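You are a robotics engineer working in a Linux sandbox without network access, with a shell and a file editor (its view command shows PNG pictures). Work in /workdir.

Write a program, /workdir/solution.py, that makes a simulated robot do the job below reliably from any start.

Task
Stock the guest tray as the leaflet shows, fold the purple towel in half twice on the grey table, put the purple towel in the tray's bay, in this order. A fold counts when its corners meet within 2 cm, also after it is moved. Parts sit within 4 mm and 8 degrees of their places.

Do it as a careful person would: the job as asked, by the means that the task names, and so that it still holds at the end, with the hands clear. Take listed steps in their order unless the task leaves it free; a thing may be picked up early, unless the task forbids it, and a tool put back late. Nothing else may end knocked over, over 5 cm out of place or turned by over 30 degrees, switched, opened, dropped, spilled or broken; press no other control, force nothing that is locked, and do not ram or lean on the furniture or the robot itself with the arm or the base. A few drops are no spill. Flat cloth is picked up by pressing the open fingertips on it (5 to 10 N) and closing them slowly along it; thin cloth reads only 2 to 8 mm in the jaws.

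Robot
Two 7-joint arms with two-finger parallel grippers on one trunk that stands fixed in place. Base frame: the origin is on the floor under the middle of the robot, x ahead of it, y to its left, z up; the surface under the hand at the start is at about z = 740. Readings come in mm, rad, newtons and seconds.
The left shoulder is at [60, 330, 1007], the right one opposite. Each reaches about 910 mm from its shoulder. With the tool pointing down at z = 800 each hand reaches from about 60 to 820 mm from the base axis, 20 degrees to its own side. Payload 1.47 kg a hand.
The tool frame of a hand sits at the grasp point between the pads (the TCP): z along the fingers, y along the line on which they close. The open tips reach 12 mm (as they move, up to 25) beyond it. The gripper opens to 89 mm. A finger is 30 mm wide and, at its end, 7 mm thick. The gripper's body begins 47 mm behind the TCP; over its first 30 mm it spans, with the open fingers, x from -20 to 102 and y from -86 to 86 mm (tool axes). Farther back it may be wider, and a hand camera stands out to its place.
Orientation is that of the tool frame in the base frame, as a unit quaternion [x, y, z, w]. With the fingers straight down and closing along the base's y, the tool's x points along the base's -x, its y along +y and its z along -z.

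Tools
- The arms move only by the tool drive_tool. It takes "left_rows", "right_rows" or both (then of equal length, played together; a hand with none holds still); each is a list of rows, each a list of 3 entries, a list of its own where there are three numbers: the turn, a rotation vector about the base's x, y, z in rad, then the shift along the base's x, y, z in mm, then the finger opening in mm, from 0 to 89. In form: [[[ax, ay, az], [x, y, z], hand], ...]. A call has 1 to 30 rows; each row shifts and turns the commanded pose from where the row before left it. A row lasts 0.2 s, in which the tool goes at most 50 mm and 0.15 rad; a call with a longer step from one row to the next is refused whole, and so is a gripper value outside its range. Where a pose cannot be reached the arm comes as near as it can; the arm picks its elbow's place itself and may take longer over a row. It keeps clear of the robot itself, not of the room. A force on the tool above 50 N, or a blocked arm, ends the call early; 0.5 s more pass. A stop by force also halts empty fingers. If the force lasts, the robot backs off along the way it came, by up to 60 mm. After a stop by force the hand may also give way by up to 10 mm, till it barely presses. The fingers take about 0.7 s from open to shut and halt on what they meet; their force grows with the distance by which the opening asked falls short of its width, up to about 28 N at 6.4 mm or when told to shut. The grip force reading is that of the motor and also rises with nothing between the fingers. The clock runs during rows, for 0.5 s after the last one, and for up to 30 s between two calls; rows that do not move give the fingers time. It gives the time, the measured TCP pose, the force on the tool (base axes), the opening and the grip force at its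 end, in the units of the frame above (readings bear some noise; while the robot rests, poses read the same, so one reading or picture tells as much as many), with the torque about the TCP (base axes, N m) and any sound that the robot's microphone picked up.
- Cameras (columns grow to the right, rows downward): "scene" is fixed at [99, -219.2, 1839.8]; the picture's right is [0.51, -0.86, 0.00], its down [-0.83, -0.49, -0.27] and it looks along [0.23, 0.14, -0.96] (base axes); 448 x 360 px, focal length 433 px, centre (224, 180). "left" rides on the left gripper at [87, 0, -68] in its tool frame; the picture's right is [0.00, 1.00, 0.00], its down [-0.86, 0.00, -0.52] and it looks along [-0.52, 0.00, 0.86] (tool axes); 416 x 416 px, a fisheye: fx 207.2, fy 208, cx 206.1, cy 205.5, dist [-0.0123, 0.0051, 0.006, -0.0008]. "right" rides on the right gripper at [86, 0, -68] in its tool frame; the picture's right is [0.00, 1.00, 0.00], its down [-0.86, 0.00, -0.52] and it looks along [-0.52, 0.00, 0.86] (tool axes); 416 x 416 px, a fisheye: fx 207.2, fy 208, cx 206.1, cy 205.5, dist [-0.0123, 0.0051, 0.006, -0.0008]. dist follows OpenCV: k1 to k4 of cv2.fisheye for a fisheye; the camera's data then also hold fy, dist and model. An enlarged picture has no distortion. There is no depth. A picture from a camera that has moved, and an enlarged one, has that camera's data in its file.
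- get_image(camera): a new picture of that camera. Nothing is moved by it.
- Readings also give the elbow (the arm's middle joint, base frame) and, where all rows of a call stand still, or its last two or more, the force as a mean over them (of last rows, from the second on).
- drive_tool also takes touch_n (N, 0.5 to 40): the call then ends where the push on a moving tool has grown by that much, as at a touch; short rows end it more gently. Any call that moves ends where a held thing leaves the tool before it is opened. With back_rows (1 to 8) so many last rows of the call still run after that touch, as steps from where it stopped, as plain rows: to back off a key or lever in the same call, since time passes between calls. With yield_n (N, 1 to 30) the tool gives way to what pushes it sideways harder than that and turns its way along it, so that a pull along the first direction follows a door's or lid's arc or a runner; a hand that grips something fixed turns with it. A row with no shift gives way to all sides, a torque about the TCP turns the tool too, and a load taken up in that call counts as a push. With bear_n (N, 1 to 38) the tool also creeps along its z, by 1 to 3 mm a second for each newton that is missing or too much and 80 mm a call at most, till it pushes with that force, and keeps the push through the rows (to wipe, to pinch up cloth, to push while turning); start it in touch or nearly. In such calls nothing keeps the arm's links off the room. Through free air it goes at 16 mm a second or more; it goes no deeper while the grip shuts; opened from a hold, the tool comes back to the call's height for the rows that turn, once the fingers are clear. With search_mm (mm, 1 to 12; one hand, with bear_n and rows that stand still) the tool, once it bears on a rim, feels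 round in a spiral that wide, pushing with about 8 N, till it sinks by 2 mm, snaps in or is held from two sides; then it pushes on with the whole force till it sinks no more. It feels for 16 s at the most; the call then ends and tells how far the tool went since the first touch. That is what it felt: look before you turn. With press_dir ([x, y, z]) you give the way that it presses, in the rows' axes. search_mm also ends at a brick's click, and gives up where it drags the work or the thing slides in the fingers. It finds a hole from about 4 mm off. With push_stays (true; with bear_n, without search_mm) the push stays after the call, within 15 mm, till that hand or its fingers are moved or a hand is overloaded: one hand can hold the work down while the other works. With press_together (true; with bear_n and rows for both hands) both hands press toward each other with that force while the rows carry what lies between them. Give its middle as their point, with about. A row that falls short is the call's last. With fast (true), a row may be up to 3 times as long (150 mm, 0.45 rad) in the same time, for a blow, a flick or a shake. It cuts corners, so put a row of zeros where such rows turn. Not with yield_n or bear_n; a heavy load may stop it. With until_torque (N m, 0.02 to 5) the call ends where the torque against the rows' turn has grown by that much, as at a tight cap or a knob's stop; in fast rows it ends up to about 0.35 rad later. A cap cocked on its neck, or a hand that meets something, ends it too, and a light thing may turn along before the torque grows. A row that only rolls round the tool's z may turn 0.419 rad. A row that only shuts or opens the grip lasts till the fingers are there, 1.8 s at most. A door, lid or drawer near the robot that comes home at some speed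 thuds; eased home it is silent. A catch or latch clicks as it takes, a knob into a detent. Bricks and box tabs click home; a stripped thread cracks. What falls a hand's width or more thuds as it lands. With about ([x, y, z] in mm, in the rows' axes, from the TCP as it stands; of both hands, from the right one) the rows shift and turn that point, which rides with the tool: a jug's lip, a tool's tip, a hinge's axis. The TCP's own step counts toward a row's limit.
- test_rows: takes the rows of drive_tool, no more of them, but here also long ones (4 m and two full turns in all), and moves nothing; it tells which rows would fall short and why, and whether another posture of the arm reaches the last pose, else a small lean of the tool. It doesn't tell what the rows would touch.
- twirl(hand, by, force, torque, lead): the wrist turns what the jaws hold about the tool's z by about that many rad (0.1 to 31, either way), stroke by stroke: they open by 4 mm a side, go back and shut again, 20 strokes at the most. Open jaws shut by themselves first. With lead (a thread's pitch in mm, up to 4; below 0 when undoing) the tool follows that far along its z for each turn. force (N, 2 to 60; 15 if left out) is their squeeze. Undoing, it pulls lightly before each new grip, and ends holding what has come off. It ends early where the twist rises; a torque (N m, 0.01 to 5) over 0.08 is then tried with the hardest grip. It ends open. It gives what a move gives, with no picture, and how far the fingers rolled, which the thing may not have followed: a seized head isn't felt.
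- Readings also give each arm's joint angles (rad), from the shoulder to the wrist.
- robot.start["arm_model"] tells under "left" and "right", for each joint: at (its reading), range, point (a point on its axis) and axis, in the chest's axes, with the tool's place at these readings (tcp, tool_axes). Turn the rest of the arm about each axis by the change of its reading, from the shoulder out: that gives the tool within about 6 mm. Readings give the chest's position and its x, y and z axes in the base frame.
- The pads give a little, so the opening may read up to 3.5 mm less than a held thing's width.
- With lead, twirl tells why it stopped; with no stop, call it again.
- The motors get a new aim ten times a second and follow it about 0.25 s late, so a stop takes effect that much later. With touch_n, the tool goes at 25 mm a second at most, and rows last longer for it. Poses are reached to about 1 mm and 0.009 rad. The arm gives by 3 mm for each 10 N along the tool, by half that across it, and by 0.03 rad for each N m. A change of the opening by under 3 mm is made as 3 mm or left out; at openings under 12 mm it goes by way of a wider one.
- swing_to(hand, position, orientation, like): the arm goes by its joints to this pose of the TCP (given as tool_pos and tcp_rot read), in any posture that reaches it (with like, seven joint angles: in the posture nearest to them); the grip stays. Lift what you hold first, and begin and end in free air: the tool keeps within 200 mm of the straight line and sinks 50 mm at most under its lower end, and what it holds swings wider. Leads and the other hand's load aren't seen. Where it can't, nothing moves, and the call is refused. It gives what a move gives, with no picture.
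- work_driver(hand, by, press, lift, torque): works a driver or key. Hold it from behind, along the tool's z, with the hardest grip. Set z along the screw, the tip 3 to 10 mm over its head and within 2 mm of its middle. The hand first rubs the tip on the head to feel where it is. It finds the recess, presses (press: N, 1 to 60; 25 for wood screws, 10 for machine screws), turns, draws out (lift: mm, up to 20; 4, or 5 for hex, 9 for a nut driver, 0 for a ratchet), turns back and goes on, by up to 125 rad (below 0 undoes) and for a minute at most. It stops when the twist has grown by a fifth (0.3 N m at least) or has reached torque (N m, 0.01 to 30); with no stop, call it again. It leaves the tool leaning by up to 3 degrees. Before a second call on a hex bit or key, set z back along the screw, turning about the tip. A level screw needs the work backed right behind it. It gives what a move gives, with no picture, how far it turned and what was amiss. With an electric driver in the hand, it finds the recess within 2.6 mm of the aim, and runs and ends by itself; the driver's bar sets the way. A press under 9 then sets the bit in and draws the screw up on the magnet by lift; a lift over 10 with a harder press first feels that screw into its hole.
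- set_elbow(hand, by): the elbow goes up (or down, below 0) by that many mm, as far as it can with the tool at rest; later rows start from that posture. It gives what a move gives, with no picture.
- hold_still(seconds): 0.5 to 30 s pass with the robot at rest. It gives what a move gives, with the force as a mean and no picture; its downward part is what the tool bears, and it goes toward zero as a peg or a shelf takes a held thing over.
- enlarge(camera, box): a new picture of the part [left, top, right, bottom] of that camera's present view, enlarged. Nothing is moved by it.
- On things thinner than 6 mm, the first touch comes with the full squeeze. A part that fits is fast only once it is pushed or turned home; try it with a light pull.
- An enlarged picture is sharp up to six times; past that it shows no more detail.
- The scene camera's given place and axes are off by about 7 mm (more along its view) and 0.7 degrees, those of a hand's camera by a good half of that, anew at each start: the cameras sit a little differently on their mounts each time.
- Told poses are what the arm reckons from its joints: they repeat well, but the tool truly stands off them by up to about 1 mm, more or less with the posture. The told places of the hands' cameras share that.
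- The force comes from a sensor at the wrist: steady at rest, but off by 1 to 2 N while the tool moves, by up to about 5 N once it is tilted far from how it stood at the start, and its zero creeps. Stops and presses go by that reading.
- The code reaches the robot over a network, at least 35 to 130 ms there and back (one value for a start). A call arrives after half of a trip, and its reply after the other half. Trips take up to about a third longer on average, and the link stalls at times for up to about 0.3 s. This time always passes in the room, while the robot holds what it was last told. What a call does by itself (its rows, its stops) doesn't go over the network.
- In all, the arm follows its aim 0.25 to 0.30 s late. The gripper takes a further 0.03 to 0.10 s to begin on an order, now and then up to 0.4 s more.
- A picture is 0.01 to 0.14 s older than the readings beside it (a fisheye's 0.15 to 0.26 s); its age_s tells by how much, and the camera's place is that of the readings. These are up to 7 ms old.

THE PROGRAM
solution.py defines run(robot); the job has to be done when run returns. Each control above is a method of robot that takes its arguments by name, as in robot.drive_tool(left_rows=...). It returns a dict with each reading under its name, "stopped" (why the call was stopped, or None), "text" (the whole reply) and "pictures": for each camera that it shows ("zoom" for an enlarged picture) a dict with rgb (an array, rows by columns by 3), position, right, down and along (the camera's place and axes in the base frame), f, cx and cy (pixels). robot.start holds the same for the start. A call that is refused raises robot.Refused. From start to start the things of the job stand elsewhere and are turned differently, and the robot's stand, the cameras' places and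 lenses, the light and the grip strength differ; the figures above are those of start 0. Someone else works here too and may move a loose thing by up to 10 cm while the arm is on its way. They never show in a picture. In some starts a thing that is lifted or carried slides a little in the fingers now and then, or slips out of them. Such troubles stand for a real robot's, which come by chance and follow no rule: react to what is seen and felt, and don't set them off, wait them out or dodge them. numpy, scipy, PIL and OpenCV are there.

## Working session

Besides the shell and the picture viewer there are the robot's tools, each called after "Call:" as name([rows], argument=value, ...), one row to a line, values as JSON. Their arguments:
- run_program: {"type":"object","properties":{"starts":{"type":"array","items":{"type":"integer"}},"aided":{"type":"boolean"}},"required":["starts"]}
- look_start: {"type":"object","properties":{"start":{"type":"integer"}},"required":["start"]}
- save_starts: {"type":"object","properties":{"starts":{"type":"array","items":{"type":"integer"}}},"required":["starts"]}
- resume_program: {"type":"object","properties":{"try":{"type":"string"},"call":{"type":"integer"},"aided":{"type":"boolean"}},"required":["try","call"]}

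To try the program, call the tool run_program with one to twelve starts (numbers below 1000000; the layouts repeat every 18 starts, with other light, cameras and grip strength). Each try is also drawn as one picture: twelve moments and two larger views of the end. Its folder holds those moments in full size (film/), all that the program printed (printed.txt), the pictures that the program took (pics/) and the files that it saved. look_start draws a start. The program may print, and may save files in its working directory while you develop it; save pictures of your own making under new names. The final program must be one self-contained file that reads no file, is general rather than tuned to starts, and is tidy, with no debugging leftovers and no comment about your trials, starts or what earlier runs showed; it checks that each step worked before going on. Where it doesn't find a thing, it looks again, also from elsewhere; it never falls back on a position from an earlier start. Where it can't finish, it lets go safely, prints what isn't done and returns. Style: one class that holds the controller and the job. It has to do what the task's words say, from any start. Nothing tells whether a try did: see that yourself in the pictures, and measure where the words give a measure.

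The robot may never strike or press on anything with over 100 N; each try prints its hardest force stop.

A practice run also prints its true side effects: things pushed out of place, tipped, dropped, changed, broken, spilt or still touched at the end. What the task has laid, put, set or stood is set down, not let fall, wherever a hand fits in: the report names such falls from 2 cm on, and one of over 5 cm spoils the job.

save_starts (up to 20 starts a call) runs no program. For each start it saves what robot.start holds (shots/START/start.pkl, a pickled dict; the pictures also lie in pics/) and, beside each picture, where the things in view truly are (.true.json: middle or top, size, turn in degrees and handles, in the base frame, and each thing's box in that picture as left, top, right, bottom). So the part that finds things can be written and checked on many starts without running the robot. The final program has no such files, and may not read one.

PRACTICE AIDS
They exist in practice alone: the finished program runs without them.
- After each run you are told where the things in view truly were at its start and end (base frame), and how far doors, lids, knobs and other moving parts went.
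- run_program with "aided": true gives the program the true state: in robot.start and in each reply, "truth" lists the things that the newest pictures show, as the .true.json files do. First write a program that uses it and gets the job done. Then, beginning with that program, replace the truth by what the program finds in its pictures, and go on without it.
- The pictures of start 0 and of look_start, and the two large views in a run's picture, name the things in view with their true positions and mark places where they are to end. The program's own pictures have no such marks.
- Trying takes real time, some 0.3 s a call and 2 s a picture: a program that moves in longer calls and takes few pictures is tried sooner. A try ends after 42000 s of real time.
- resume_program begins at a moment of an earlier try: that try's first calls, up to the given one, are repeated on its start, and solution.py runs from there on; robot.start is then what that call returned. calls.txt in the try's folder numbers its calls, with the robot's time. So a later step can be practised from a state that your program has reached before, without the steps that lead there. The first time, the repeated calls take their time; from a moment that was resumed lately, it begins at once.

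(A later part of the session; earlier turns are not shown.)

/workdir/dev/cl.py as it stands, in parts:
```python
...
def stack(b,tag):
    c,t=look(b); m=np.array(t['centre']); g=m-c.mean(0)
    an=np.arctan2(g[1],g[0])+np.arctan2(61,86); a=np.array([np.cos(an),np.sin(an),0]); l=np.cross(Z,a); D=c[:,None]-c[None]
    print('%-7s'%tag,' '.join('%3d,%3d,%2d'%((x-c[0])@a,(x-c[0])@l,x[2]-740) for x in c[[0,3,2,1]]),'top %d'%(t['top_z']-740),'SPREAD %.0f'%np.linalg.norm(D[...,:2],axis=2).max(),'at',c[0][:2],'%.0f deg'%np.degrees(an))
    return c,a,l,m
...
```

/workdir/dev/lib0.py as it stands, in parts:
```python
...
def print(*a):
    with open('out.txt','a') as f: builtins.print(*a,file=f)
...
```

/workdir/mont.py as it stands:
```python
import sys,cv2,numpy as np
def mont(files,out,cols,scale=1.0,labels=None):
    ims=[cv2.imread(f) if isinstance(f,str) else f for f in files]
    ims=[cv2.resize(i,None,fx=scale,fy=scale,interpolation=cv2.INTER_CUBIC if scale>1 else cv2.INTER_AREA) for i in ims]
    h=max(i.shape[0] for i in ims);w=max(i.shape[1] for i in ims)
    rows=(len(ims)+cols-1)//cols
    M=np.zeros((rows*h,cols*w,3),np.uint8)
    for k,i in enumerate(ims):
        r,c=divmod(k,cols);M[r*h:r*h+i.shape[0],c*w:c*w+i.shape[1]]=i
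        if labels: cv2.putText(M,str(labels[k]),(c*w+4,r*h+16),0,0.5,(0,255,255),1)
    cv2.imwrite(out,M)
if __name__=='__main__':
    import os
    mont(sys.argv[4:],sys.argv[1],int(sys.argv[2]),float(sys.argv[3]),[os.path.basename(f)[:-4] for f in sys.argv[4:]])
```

```bash
cd /workdir; python3 mont.py v/a.png 5 0.8 runs/017_start{89,197}/p0[1-5]*.png
```

```text
(no output)
```

View /workdir/v/a.png

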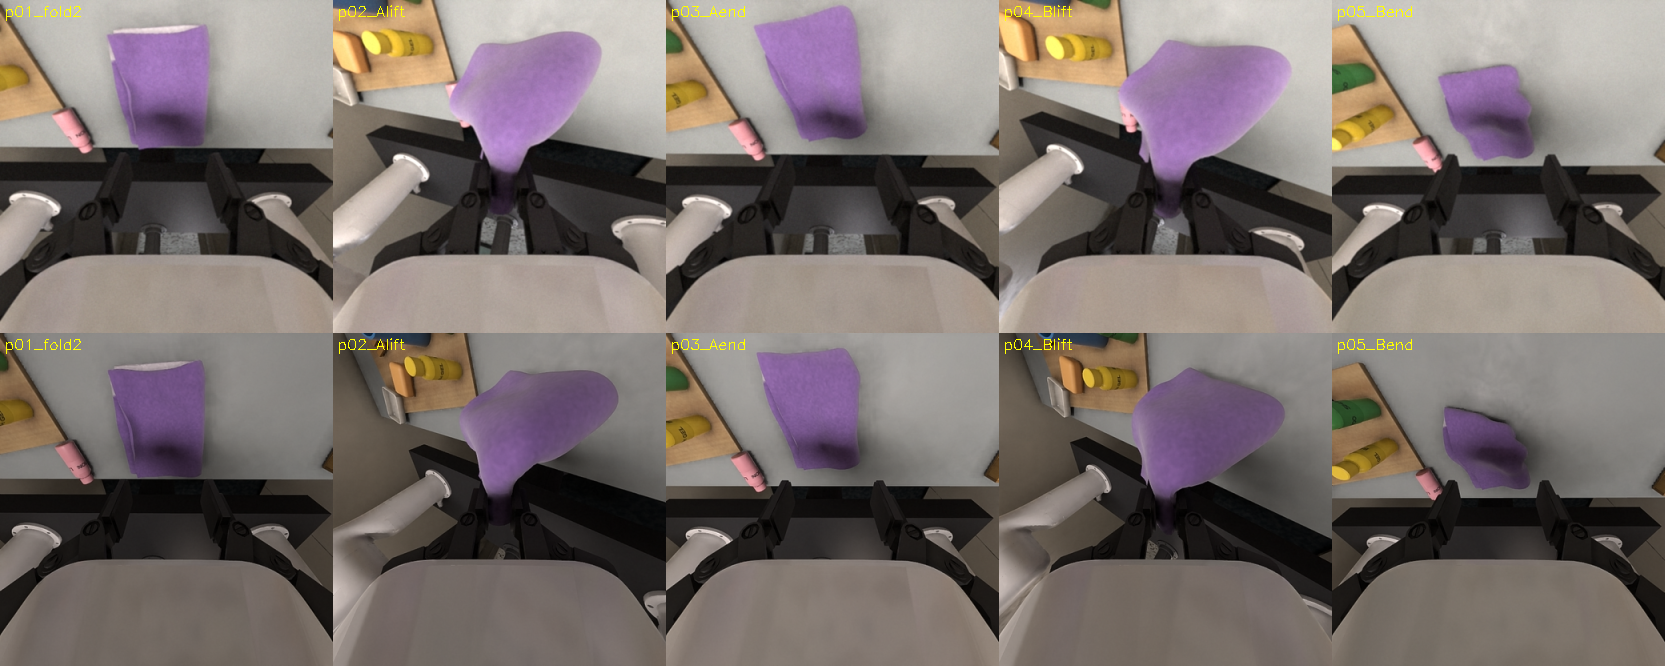

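```bash
cd /workdir; ls runs/003_start0/*.png | xargs -n1 basename | tr '\n' ' '; python3 mont.py v/a.png 5 0.95 $(ls runs/003_start0/p*.png | head -10)
```

```text
film.png p00_full.png p01_rings.png p02_recess.png p03_mughole.png p04_tray.png p05_full.png p06_rings.png p07_recess.png p08_mughole.png p09_tray.png p10_full.png p11_rings.png p12_recess.png p13_mughole.png p14_tray.png p15_full.png p16_rings.png p17_recess.png p18_mughole.png p19_tray.png p20_full.png p21_dish.png p22_rack.png p23_soap.png p24_mug.png p25_green.png p26_full.png p27_dish.png p28_rack.png p29_soap.png p30_mug.png p31_green.png p32_full.png p33_dish.png p34_rack.png p35_soap.png p36_mug.png p37_green.png 
```

View /workdir/v/a.png

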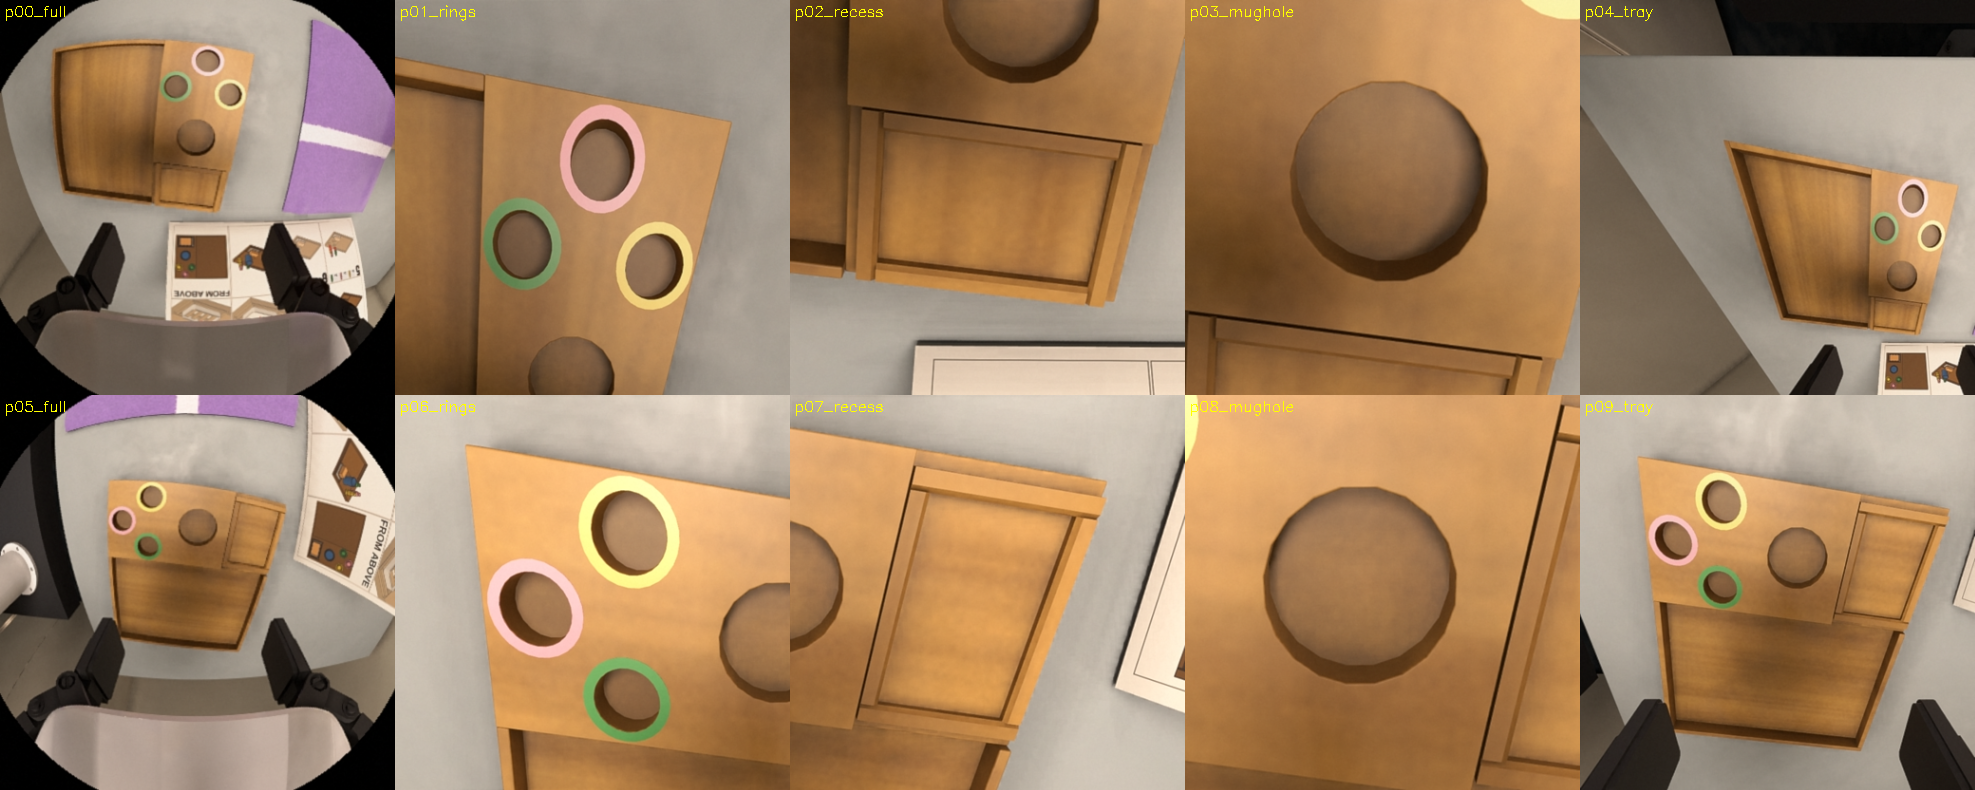

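```bash
cd /workdir; python3 mont.py v/a.png 6 0.78 runs/003_start0/p{20,21,22,23,24,25,26,27,28,29,30,31}_*.png; python3 - <<'EOF'
import json,glob
for n in range(18):
    T={}
    for f in glob.glob(f'shots/{n}/pics/*.true.json'):
        d=json.load(open(f)); 
        for t in (d['things'] if isinstance(d,dict) else d): T[t['name']]=t
    if n==0: print([t for k,t in T.items() if k in('white soap dish','pink guest bottle')])
    s=f'{n:2d} '
    for k,a in (('bamboo guest tray','T'),('toiletries board','B'),('white soap dish','d'),('bamboo soap rack','r'),('orange guest soap','s'),('blue tooth mug','m'),('yellow guest bottle','y'),('pink guest bottle','p'),('green guest bottle','g')):
        t=T.get(k)
        s+=a+'? ' if t is None else a+'%d,%d,%d'%tuple(t['centre'])+('/%d '%t['turn'] if 'turn' in t else '/%d '%t['yaw_deg'] if 'yaw_deg' in t else ' ')
    print(s)
EOF
```

```text
[{'name': 'white soap dish', 'centre': [317.0, 407.0, 758.0], 'size': [85.0, 56.0, 18.0], 'yaw': -135.0, 'tilt': 0, 'foot_top_z': [749.0, 767.0], 'box': [309, 61, 359, 120]}, {'name': 'pink guest bottle', 'centre': [328.0, 195.0, 790.0], 'size': [28.0, 28.0, 82.0], 'yaw': 175.0, 'tilt': 0, 'foot_top_z': [749.0, 831.0], 'box': [218, 71, 242, 90]}]
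 0 T435,-358,752 B355,289,744 d317,407,758 r438,376,753 s297,317,762 m398,227,790 y390,157,790 p328,195,790 g308,241,790 
 1 T473,-526,752 B395,214,744 d354,349,758 r444,246,753 s375,219,762 m401,135,790 y480,401,754 p359,66,790 g319,114,790 
 2 T414,-373,752 B353,236,744 d302,369,758 r401,270,753 s308,262,762 m412,176,790 y333,108,790 p285,107,790 g282,205,790 
 3 T410,-400,752 B359,336,744 d412,488,758 r403,376,753 s320,336,762 m410,281,790 y440,211,790 p343,239,790 g295,434,790 
 4 T454,-364,752 B353,278,744 d285,385,758 r441,402,753 s314,290,762 m434,211,790 y439,99,786 p351,210,763 g271,225,790 
 5 T490,-386,752 B400,310,744 d343,423,758 r352,227,753 s305,338,760 m482,390,790 y367,98,758 p470,508,754 g389,330,790 
 6 T457,-470,752 B400,160,744 d419,293,758 r309,304,750 s355,185,762 m463,112,790 y430,-54,758 p371,11,790 g346,83,790 
 7 T421,-399,752 B360,306,744 d412,462,757 r432,352,753 s315,331,762 m406,247,790 y399,89,758 p334,211,790 g255,388,781 
 8 T472,-346,752 B400,310,744 d387,452,758 r448,345,753 s307,332,760 m445,250,790 y440,180,790 p362,268,790 g531,173,754 
 9 T474,-427,752 B400,260,744 d362,419,756 r448,295,753 s324,279,762 m445,200,790 y460,116,795 p526,362,754 g412,34,758 
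10 T416,-436,752 B350,260,744 d344,412,758 r437,260,750 s324,309,762 m384,145,790 y288,143,790 p409,363,790 g327,207,790 
11 T435,-423,752 B361,257,744 d287,382,758 r407,295,753 s314,279,762 m409,200,790 y435,383,790 p345,157,790 g235,162,754 
12 T409,-391,752 B357,245,744 d305,396,758 r406,278,753 s279,142,762 m399,184,790 y410,435,754 p361,118,790 g279,231,790 
13 T399,-321,752 B358,364,744 d332,475,758 r429,415,753 s266,397,761 m406,307,790 y289,220,790 p326,275,790 g488,526,754 
14 T429,-344,752 B350,260,744 d301,403,758 r439,322,750 s351,281,762 m395,200,790 y482,122,754 p381,125,790 g335,204,790 
15 T405,-239,752 B360,378,744 d342,504,758 r441,434,753 s316,405,762 m387,331,790 y379,185,754 p283,254,790 g324,317,790 
16 T412,-402,752 B372,258,744 d299,392,758 r440,284,753 s304,282,762 m427,402,790 y395,113,790 p342,199,790 g289,112,790 
17 T460,-461,752 B416,288,744 d328,403,758 r476,386,753 s392,319,762 m471,238,790 y413,167,790 p319,116,754 g473,168,790 
```

View /workdir/v/a.png

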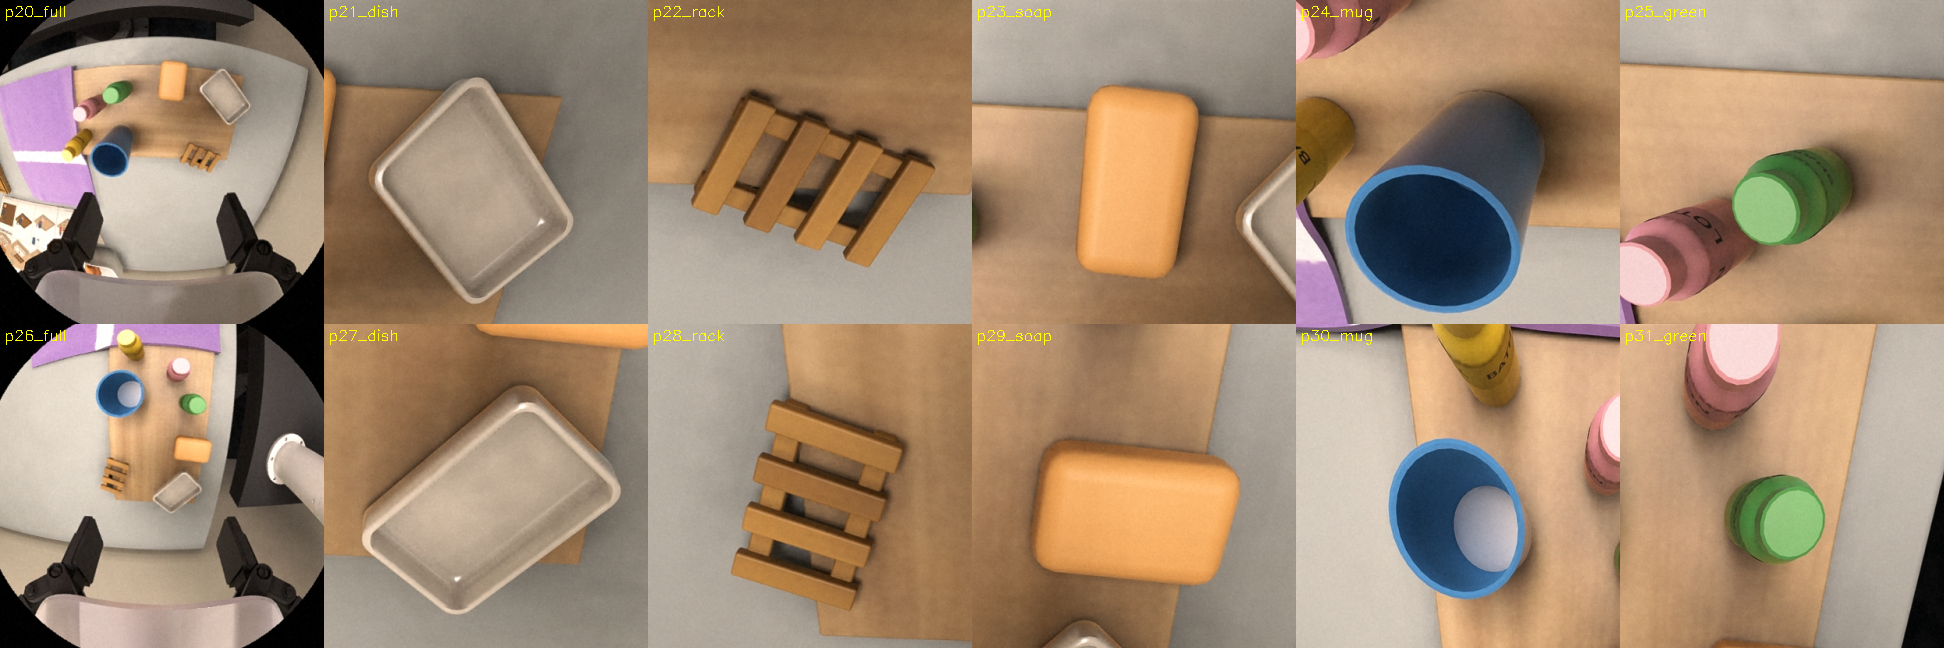

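```bash
cd /workdir/dev; cat > meas.py <<'EOF'
import pickle,numpy as np,cv2
from scipy.optimize import least_squares
from scipy.spatial.transform import Rotation as Rot
L=pickle.load(open('../runs/003_start0/log.pkl','rb'))
def cam(p,c=np.zeros(6)):
    R=np.array([p['right'],p['down'],p['along']],float).T
    u,_,v=np.linalg.svd(R); R=u@v
    return R@Rot.from_rotvec(c[3:]/100).as_matrix(),np.array(p['position'])+R@c[:3]
def proj(p,X,c=np.zeros(6)):
    R,t=cam(p,c); d=(X-t)@R
    if p.get('model'):
        r=np.hypot(d[...,0],d[...,1])+1e-9; th=np.arctan2(r,d[...,2]); k=p['dist']; s=th*(1+k[0]*th**2+k[1]*th**4+k[2]*th**6+k[3]*th**8)/r
    else: s=1/d[...,2]
    return np.stack([p['cx']+p['f']*s*d[...,0],p['cy']+p.get('fy',p['f'])*s*d[...,1]],-1)
def rect(p,c,o,yaw,z,ex,ey,res):
    u,v=np.meshgrid(np.arange(ex[0],ex[1],res),np.arange(ey[1],ey[0],-res)); a=np.radians(yaw)
    X=np.stack([o[0]+u*np.cos(a)-v*np.sin(a),o[1]+u*np.sin(a)+v*np.cos(a),0*u+z],-1); m=(proj(p,X,c)-0.5).astype('f4')
    return cv2.remap(p['rgb'],m[...,0],m[...,1],cv2.INTER_LINEAR),u,v
if __name__=='__main__':
    print({k:v for k,v in L[0].items() if k not in('rgb','truth','left_T','right_T')}); print({k:v for k,v in L[1].items() if k not in('rgb','truth','left_T','right_T')})
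    T=L[0]['truth']; T=T['things'] if isinstance(T,dict) else T
    print([t for t in T if 'tray' in t['name']])
    T=L[20]['truth']; T=T['things'] if isinstance(T,dict) else T
    print([(t['name'],t.get('centre'),t.get('yaw')) for t in T])
EOF
python3 meas.py
```

```text
{'position': array([ 379. , -274.1, 1025.7]), 'right': array([ 0.001 ,  1.    , -0.0011]), 'down': array([ 8.545e-01, -3.000e-04,  5.194e-01]), 'along': array([ 0.5194, -0.0014, -0.8545]), 'f': 207.2, 'cx': 206.1, 'cy': 205.5, 'fy': 208.0, 'dist': array([-0.0123,  0.0051,  0.006 , -0.0008]), 'model': 'fisheye', 'age_s': 0.241, 'cam': 'right', 'tag': 'full'}
{'position': array([ 379.3, -274.1, 1025.7]), 'right': array([ 9.e-04,  1.e+00, -7.e-04]), 'down': array([ 8.549e-01, -3.000e-04,  5.188e-01]), 'along': array([ 0.5188, -0.0011, -0.8549]), 'f': 449.0, 'cx': 185.0, 'cy': 536.4, 'age_s': 0.254, 'cam': 'right', 'tag': 'rings'}
[{'name': 'bamboo guest tray', 'centre': [435.0, -358.0, 752.0], 'size': [290.0, 250.0, 25.0], 'yaw': 82.0, 'tilt': 0, 'foot_top_z': [740.0, 765.0]}, {'name': "tray's bay", 'top': [428.0, -412.0, 747.0], 'size': [168.0, 236.0], 'yaw': 82.0}, {'name': 'guest tray leaflet', 'centre': [712.0, -111.0, 873.0], 'size': [420.0, 193.0, 265.0], 'yaw': -90.0, 'tilt': 0, 'foot_top_z': [740.0, 1005.0]}]
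[('bamboo guest tray', [435.0, -358.0, 752.0], 82.0), ('white soap dish', [317.0, 407.0, 758.0], -135.0), ('bamboo soap rack', [438.0, 376.0, 753.0], -111.0), ('orange guest soap', [297.0, 317.0, 762.0], -6.0), ('blue tooth mug', [398.0, 227.0, 790.0], -92.0), ('green guest bottle', [308.0, 241.0, 790.0], -2.0), ('pink guest bottle', [328.0, 195.0, 790.0], 175.0), ('yellow guest bottle', [390.0, 157.0, 790.0], -2.0), ('purple towel', [426.0, 20.0, 743.0], None), ('grey table', None, -90.0), ("tray's bay", None, 82.0), ('toiletries board', [355.0, 289.0, 744.0], -92.0), ('guest tray leaflet', [712.0, -111.0, 873.0], -90.0)]
```

```bash
cd /workdir/dev; cat > m2.py <<'EOF'
from meas import *
# ring centres by ellipse fits on colour masks, then bundle
obs=[]
for i in (1,6,11,16):
    p=L[i]; hsv=cv2.cvtColor(cv2.GaussianBlur(p['rgb'],(0,0),0.8),cv2.COLOR_RGB2HSV).astype(int); H,S,V=hsv[...,0]*2,hsv[...,1],hsv[...,2]
    for k,m in enumerate((((H>330)|(H<12))&(V>170),(H>43)&(H<70)&(V>170),(H>72)&(H<160)&(S>50))):
        cs,_=cv2.findContours(m.astype('u1'),cv2.RETR_EXTERNAL,cv2.CHAIN_APPROX_NONE); c=max(cs,key=cv2.contourArea)[:,0]+0.5
        obs.append((i,k,c[::4]))
def back(p,uv,z,c):
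    R,t=cam(p,c); d=np.c_[(uv[:,0]-p['cx'])/p['f'],(uv[:,1]-p['cy'])/p['f'],np.ones(len(uv))]@R.T
    return t+d*((z-t[2])/d[:,2])[:,None]
def res(x):
    return np.concatenate([np.linalg.norm(back(L[i],c,765.3,x[:6])[:,:2]-x[6+2*k:8+2*k],axis=1)-x[12+k] for i,k,c in obs]+[x[:3]*0.1,x[3:6]*0.5])
x0=np.r_[np.zeros(6),np.concatenate([back(L[1],obs[k][2],765,np.zeros(6))[:,:2].mean(0) for k in range(3)]),21,21,21]
r=least_squares(res,x0,loss='soft_l1',f_scale=0.3); np.set_printoptions(precision=2,suppress=True); print(r.x,np.std(r.fun))
a=np.radians(82); Q=np.array([[np.cos(a),np.sin(a)],[-np.sin(a),np.cos(a)]]); print((r.x[6:12].reshape(3,2)-[435,-358])@Q.T)
c=r.x[:6]; np.save('cal0.npy',c)
def grid(im,u,v,step=10):
    im=im.copy()
    for x in np.arange(np.ceil(u.min()/step)*step,u.max(),step):
        j=np.argmin(abs(u[0]-x)); im[::4,j]=(0,0,255); cv2.putText(im,'%d'%x,(int(j)-10,10),0,0.33,(255,255,255))
    for y in np.arange(np.ceil(v.min()/step)*step,v.max(),step):
        j=np.argmin(abs(v[:,0]-y)); im[j,::4]=(0,0,255); cv2.putText(im,'%d'%y,(0,int(j)+3),0,0.33,(255,255,255))
    return im
ims=[]
for z in (765,755):
    A=[rect(L[i],c,(435,-358),82,z,(20,155),(-135,-45),0.2) for i in (2,7,12,17)]
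    ims.append(np.hstack([grid(*a) for a in A[:3]]))
cv2.imwrite('../v/a.png',np.vstack(ims)[...,::-1])
EOF
python3 m2.py
```

```text
[  -4.06  -43.64  158.91    1.9     4.84    0.08  408.31 -268.65  425.22
 -256.94  421.96 -284.09    7.64    7.63    7.72] 0.6857935684052847
[[84.77 38.86]
 [98.72 23.75]
 [71.38 23.2 ]]
```

View /workdir/v/a.png

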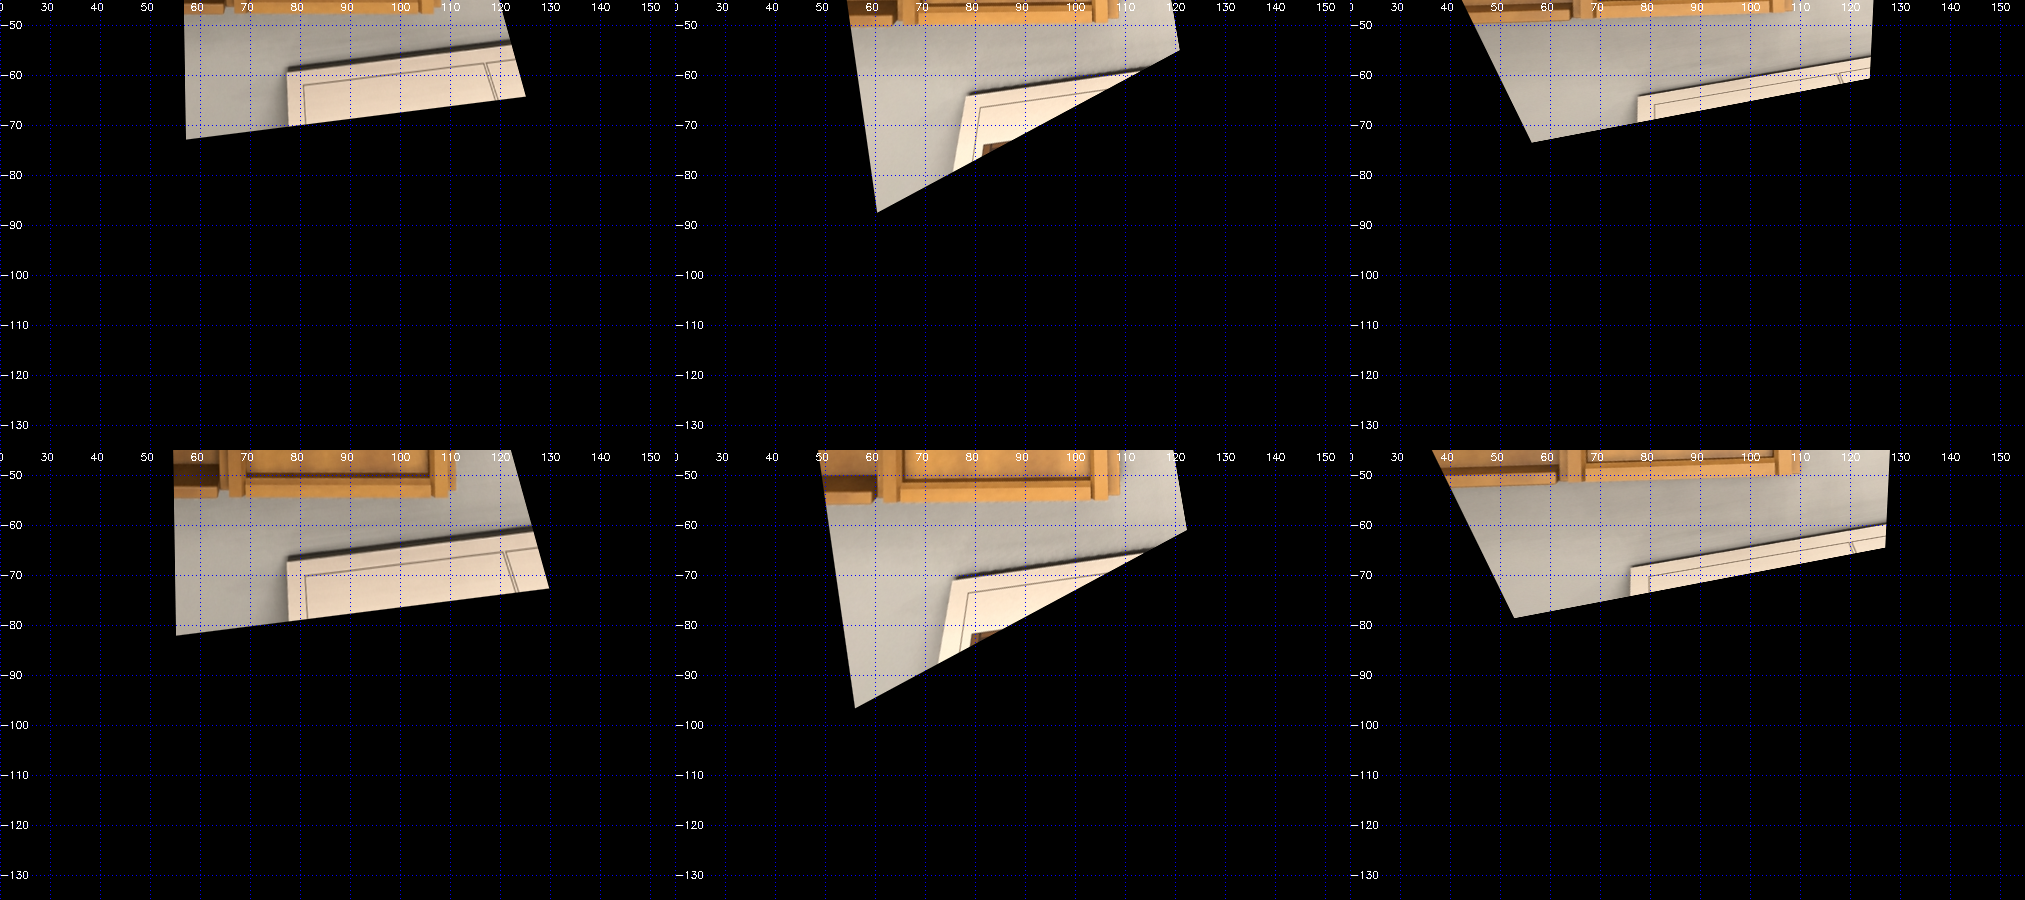

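```bash
cd /workdir/dev; python3 - <<'EOF'
s=open('m2.py').read()
s=s.replace("return np.concatenate([np.linalg.norm(back(L[i],c,765.3,x[:6])[:,:2]-x[6+2*k:8+2*k],axis=1)-x[12+k] for i,k,c in obs]+[x[:3]*0.1,x[3:6]*0.5])","return np.concatenate([(np.linalg.norm(back(L[i],c,765.3,x[:6])[:,:2]-x[6+2*k:8+2*k],axis=1)-x[12+k])*260/(cam(L[i],x[:6])[1][2]-765) for i,k,c in obs]+[x[:3]*0.1,x[3:6]*0.5])")
s=s.replace("for z in (765,755):\n    A=[rect(L[i],c,(435,-358),82,z,(20,155),(-135,-45),0.2) for i in (2,7,12,17)]\n    ims.append(np.hstack([grid(*a) for a in A[:3]]))",
"for I in ((2,7),(12,17)):\n    A=[rect(L[i],c,(435,-358),82,752,(20,155),(-135,-45),0.17) for i in I]\n    ims.append(np.hstack([grid(*a) for a in A]))\nprint([L[i]['position'] for i in (2,7,12,17)],[(L[i]['position'][:2]-[435,-358])@Q.T for i in (2,7,12,17)])")
open('m2.py','w').write(s)
EOF
python3 m2.py
```

```text
[   0.68    3.96    1.36   -0.07    0.54   -0.03  347.14 -257.54  391.23
 -228.03  381.57 -297.88   19.67   19.83   19.87] 0.8563131824361299
[[ 87.26 100.99]
 [122.61  61.43]
 [ 52.1   61.28]]
[array([ 379.4, -274.2, 1025.8]), array([ 446.9, -207.2, 1026.6]), array([ 513. , -273. , 1026.4]), array([ 466.7, -338.4, 1026.6])] [array([75.25, 66.72]), array([150.99,   9.2 ]), array([ 95.03, -65.41]), array([ 23.82, -28.66])]
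```

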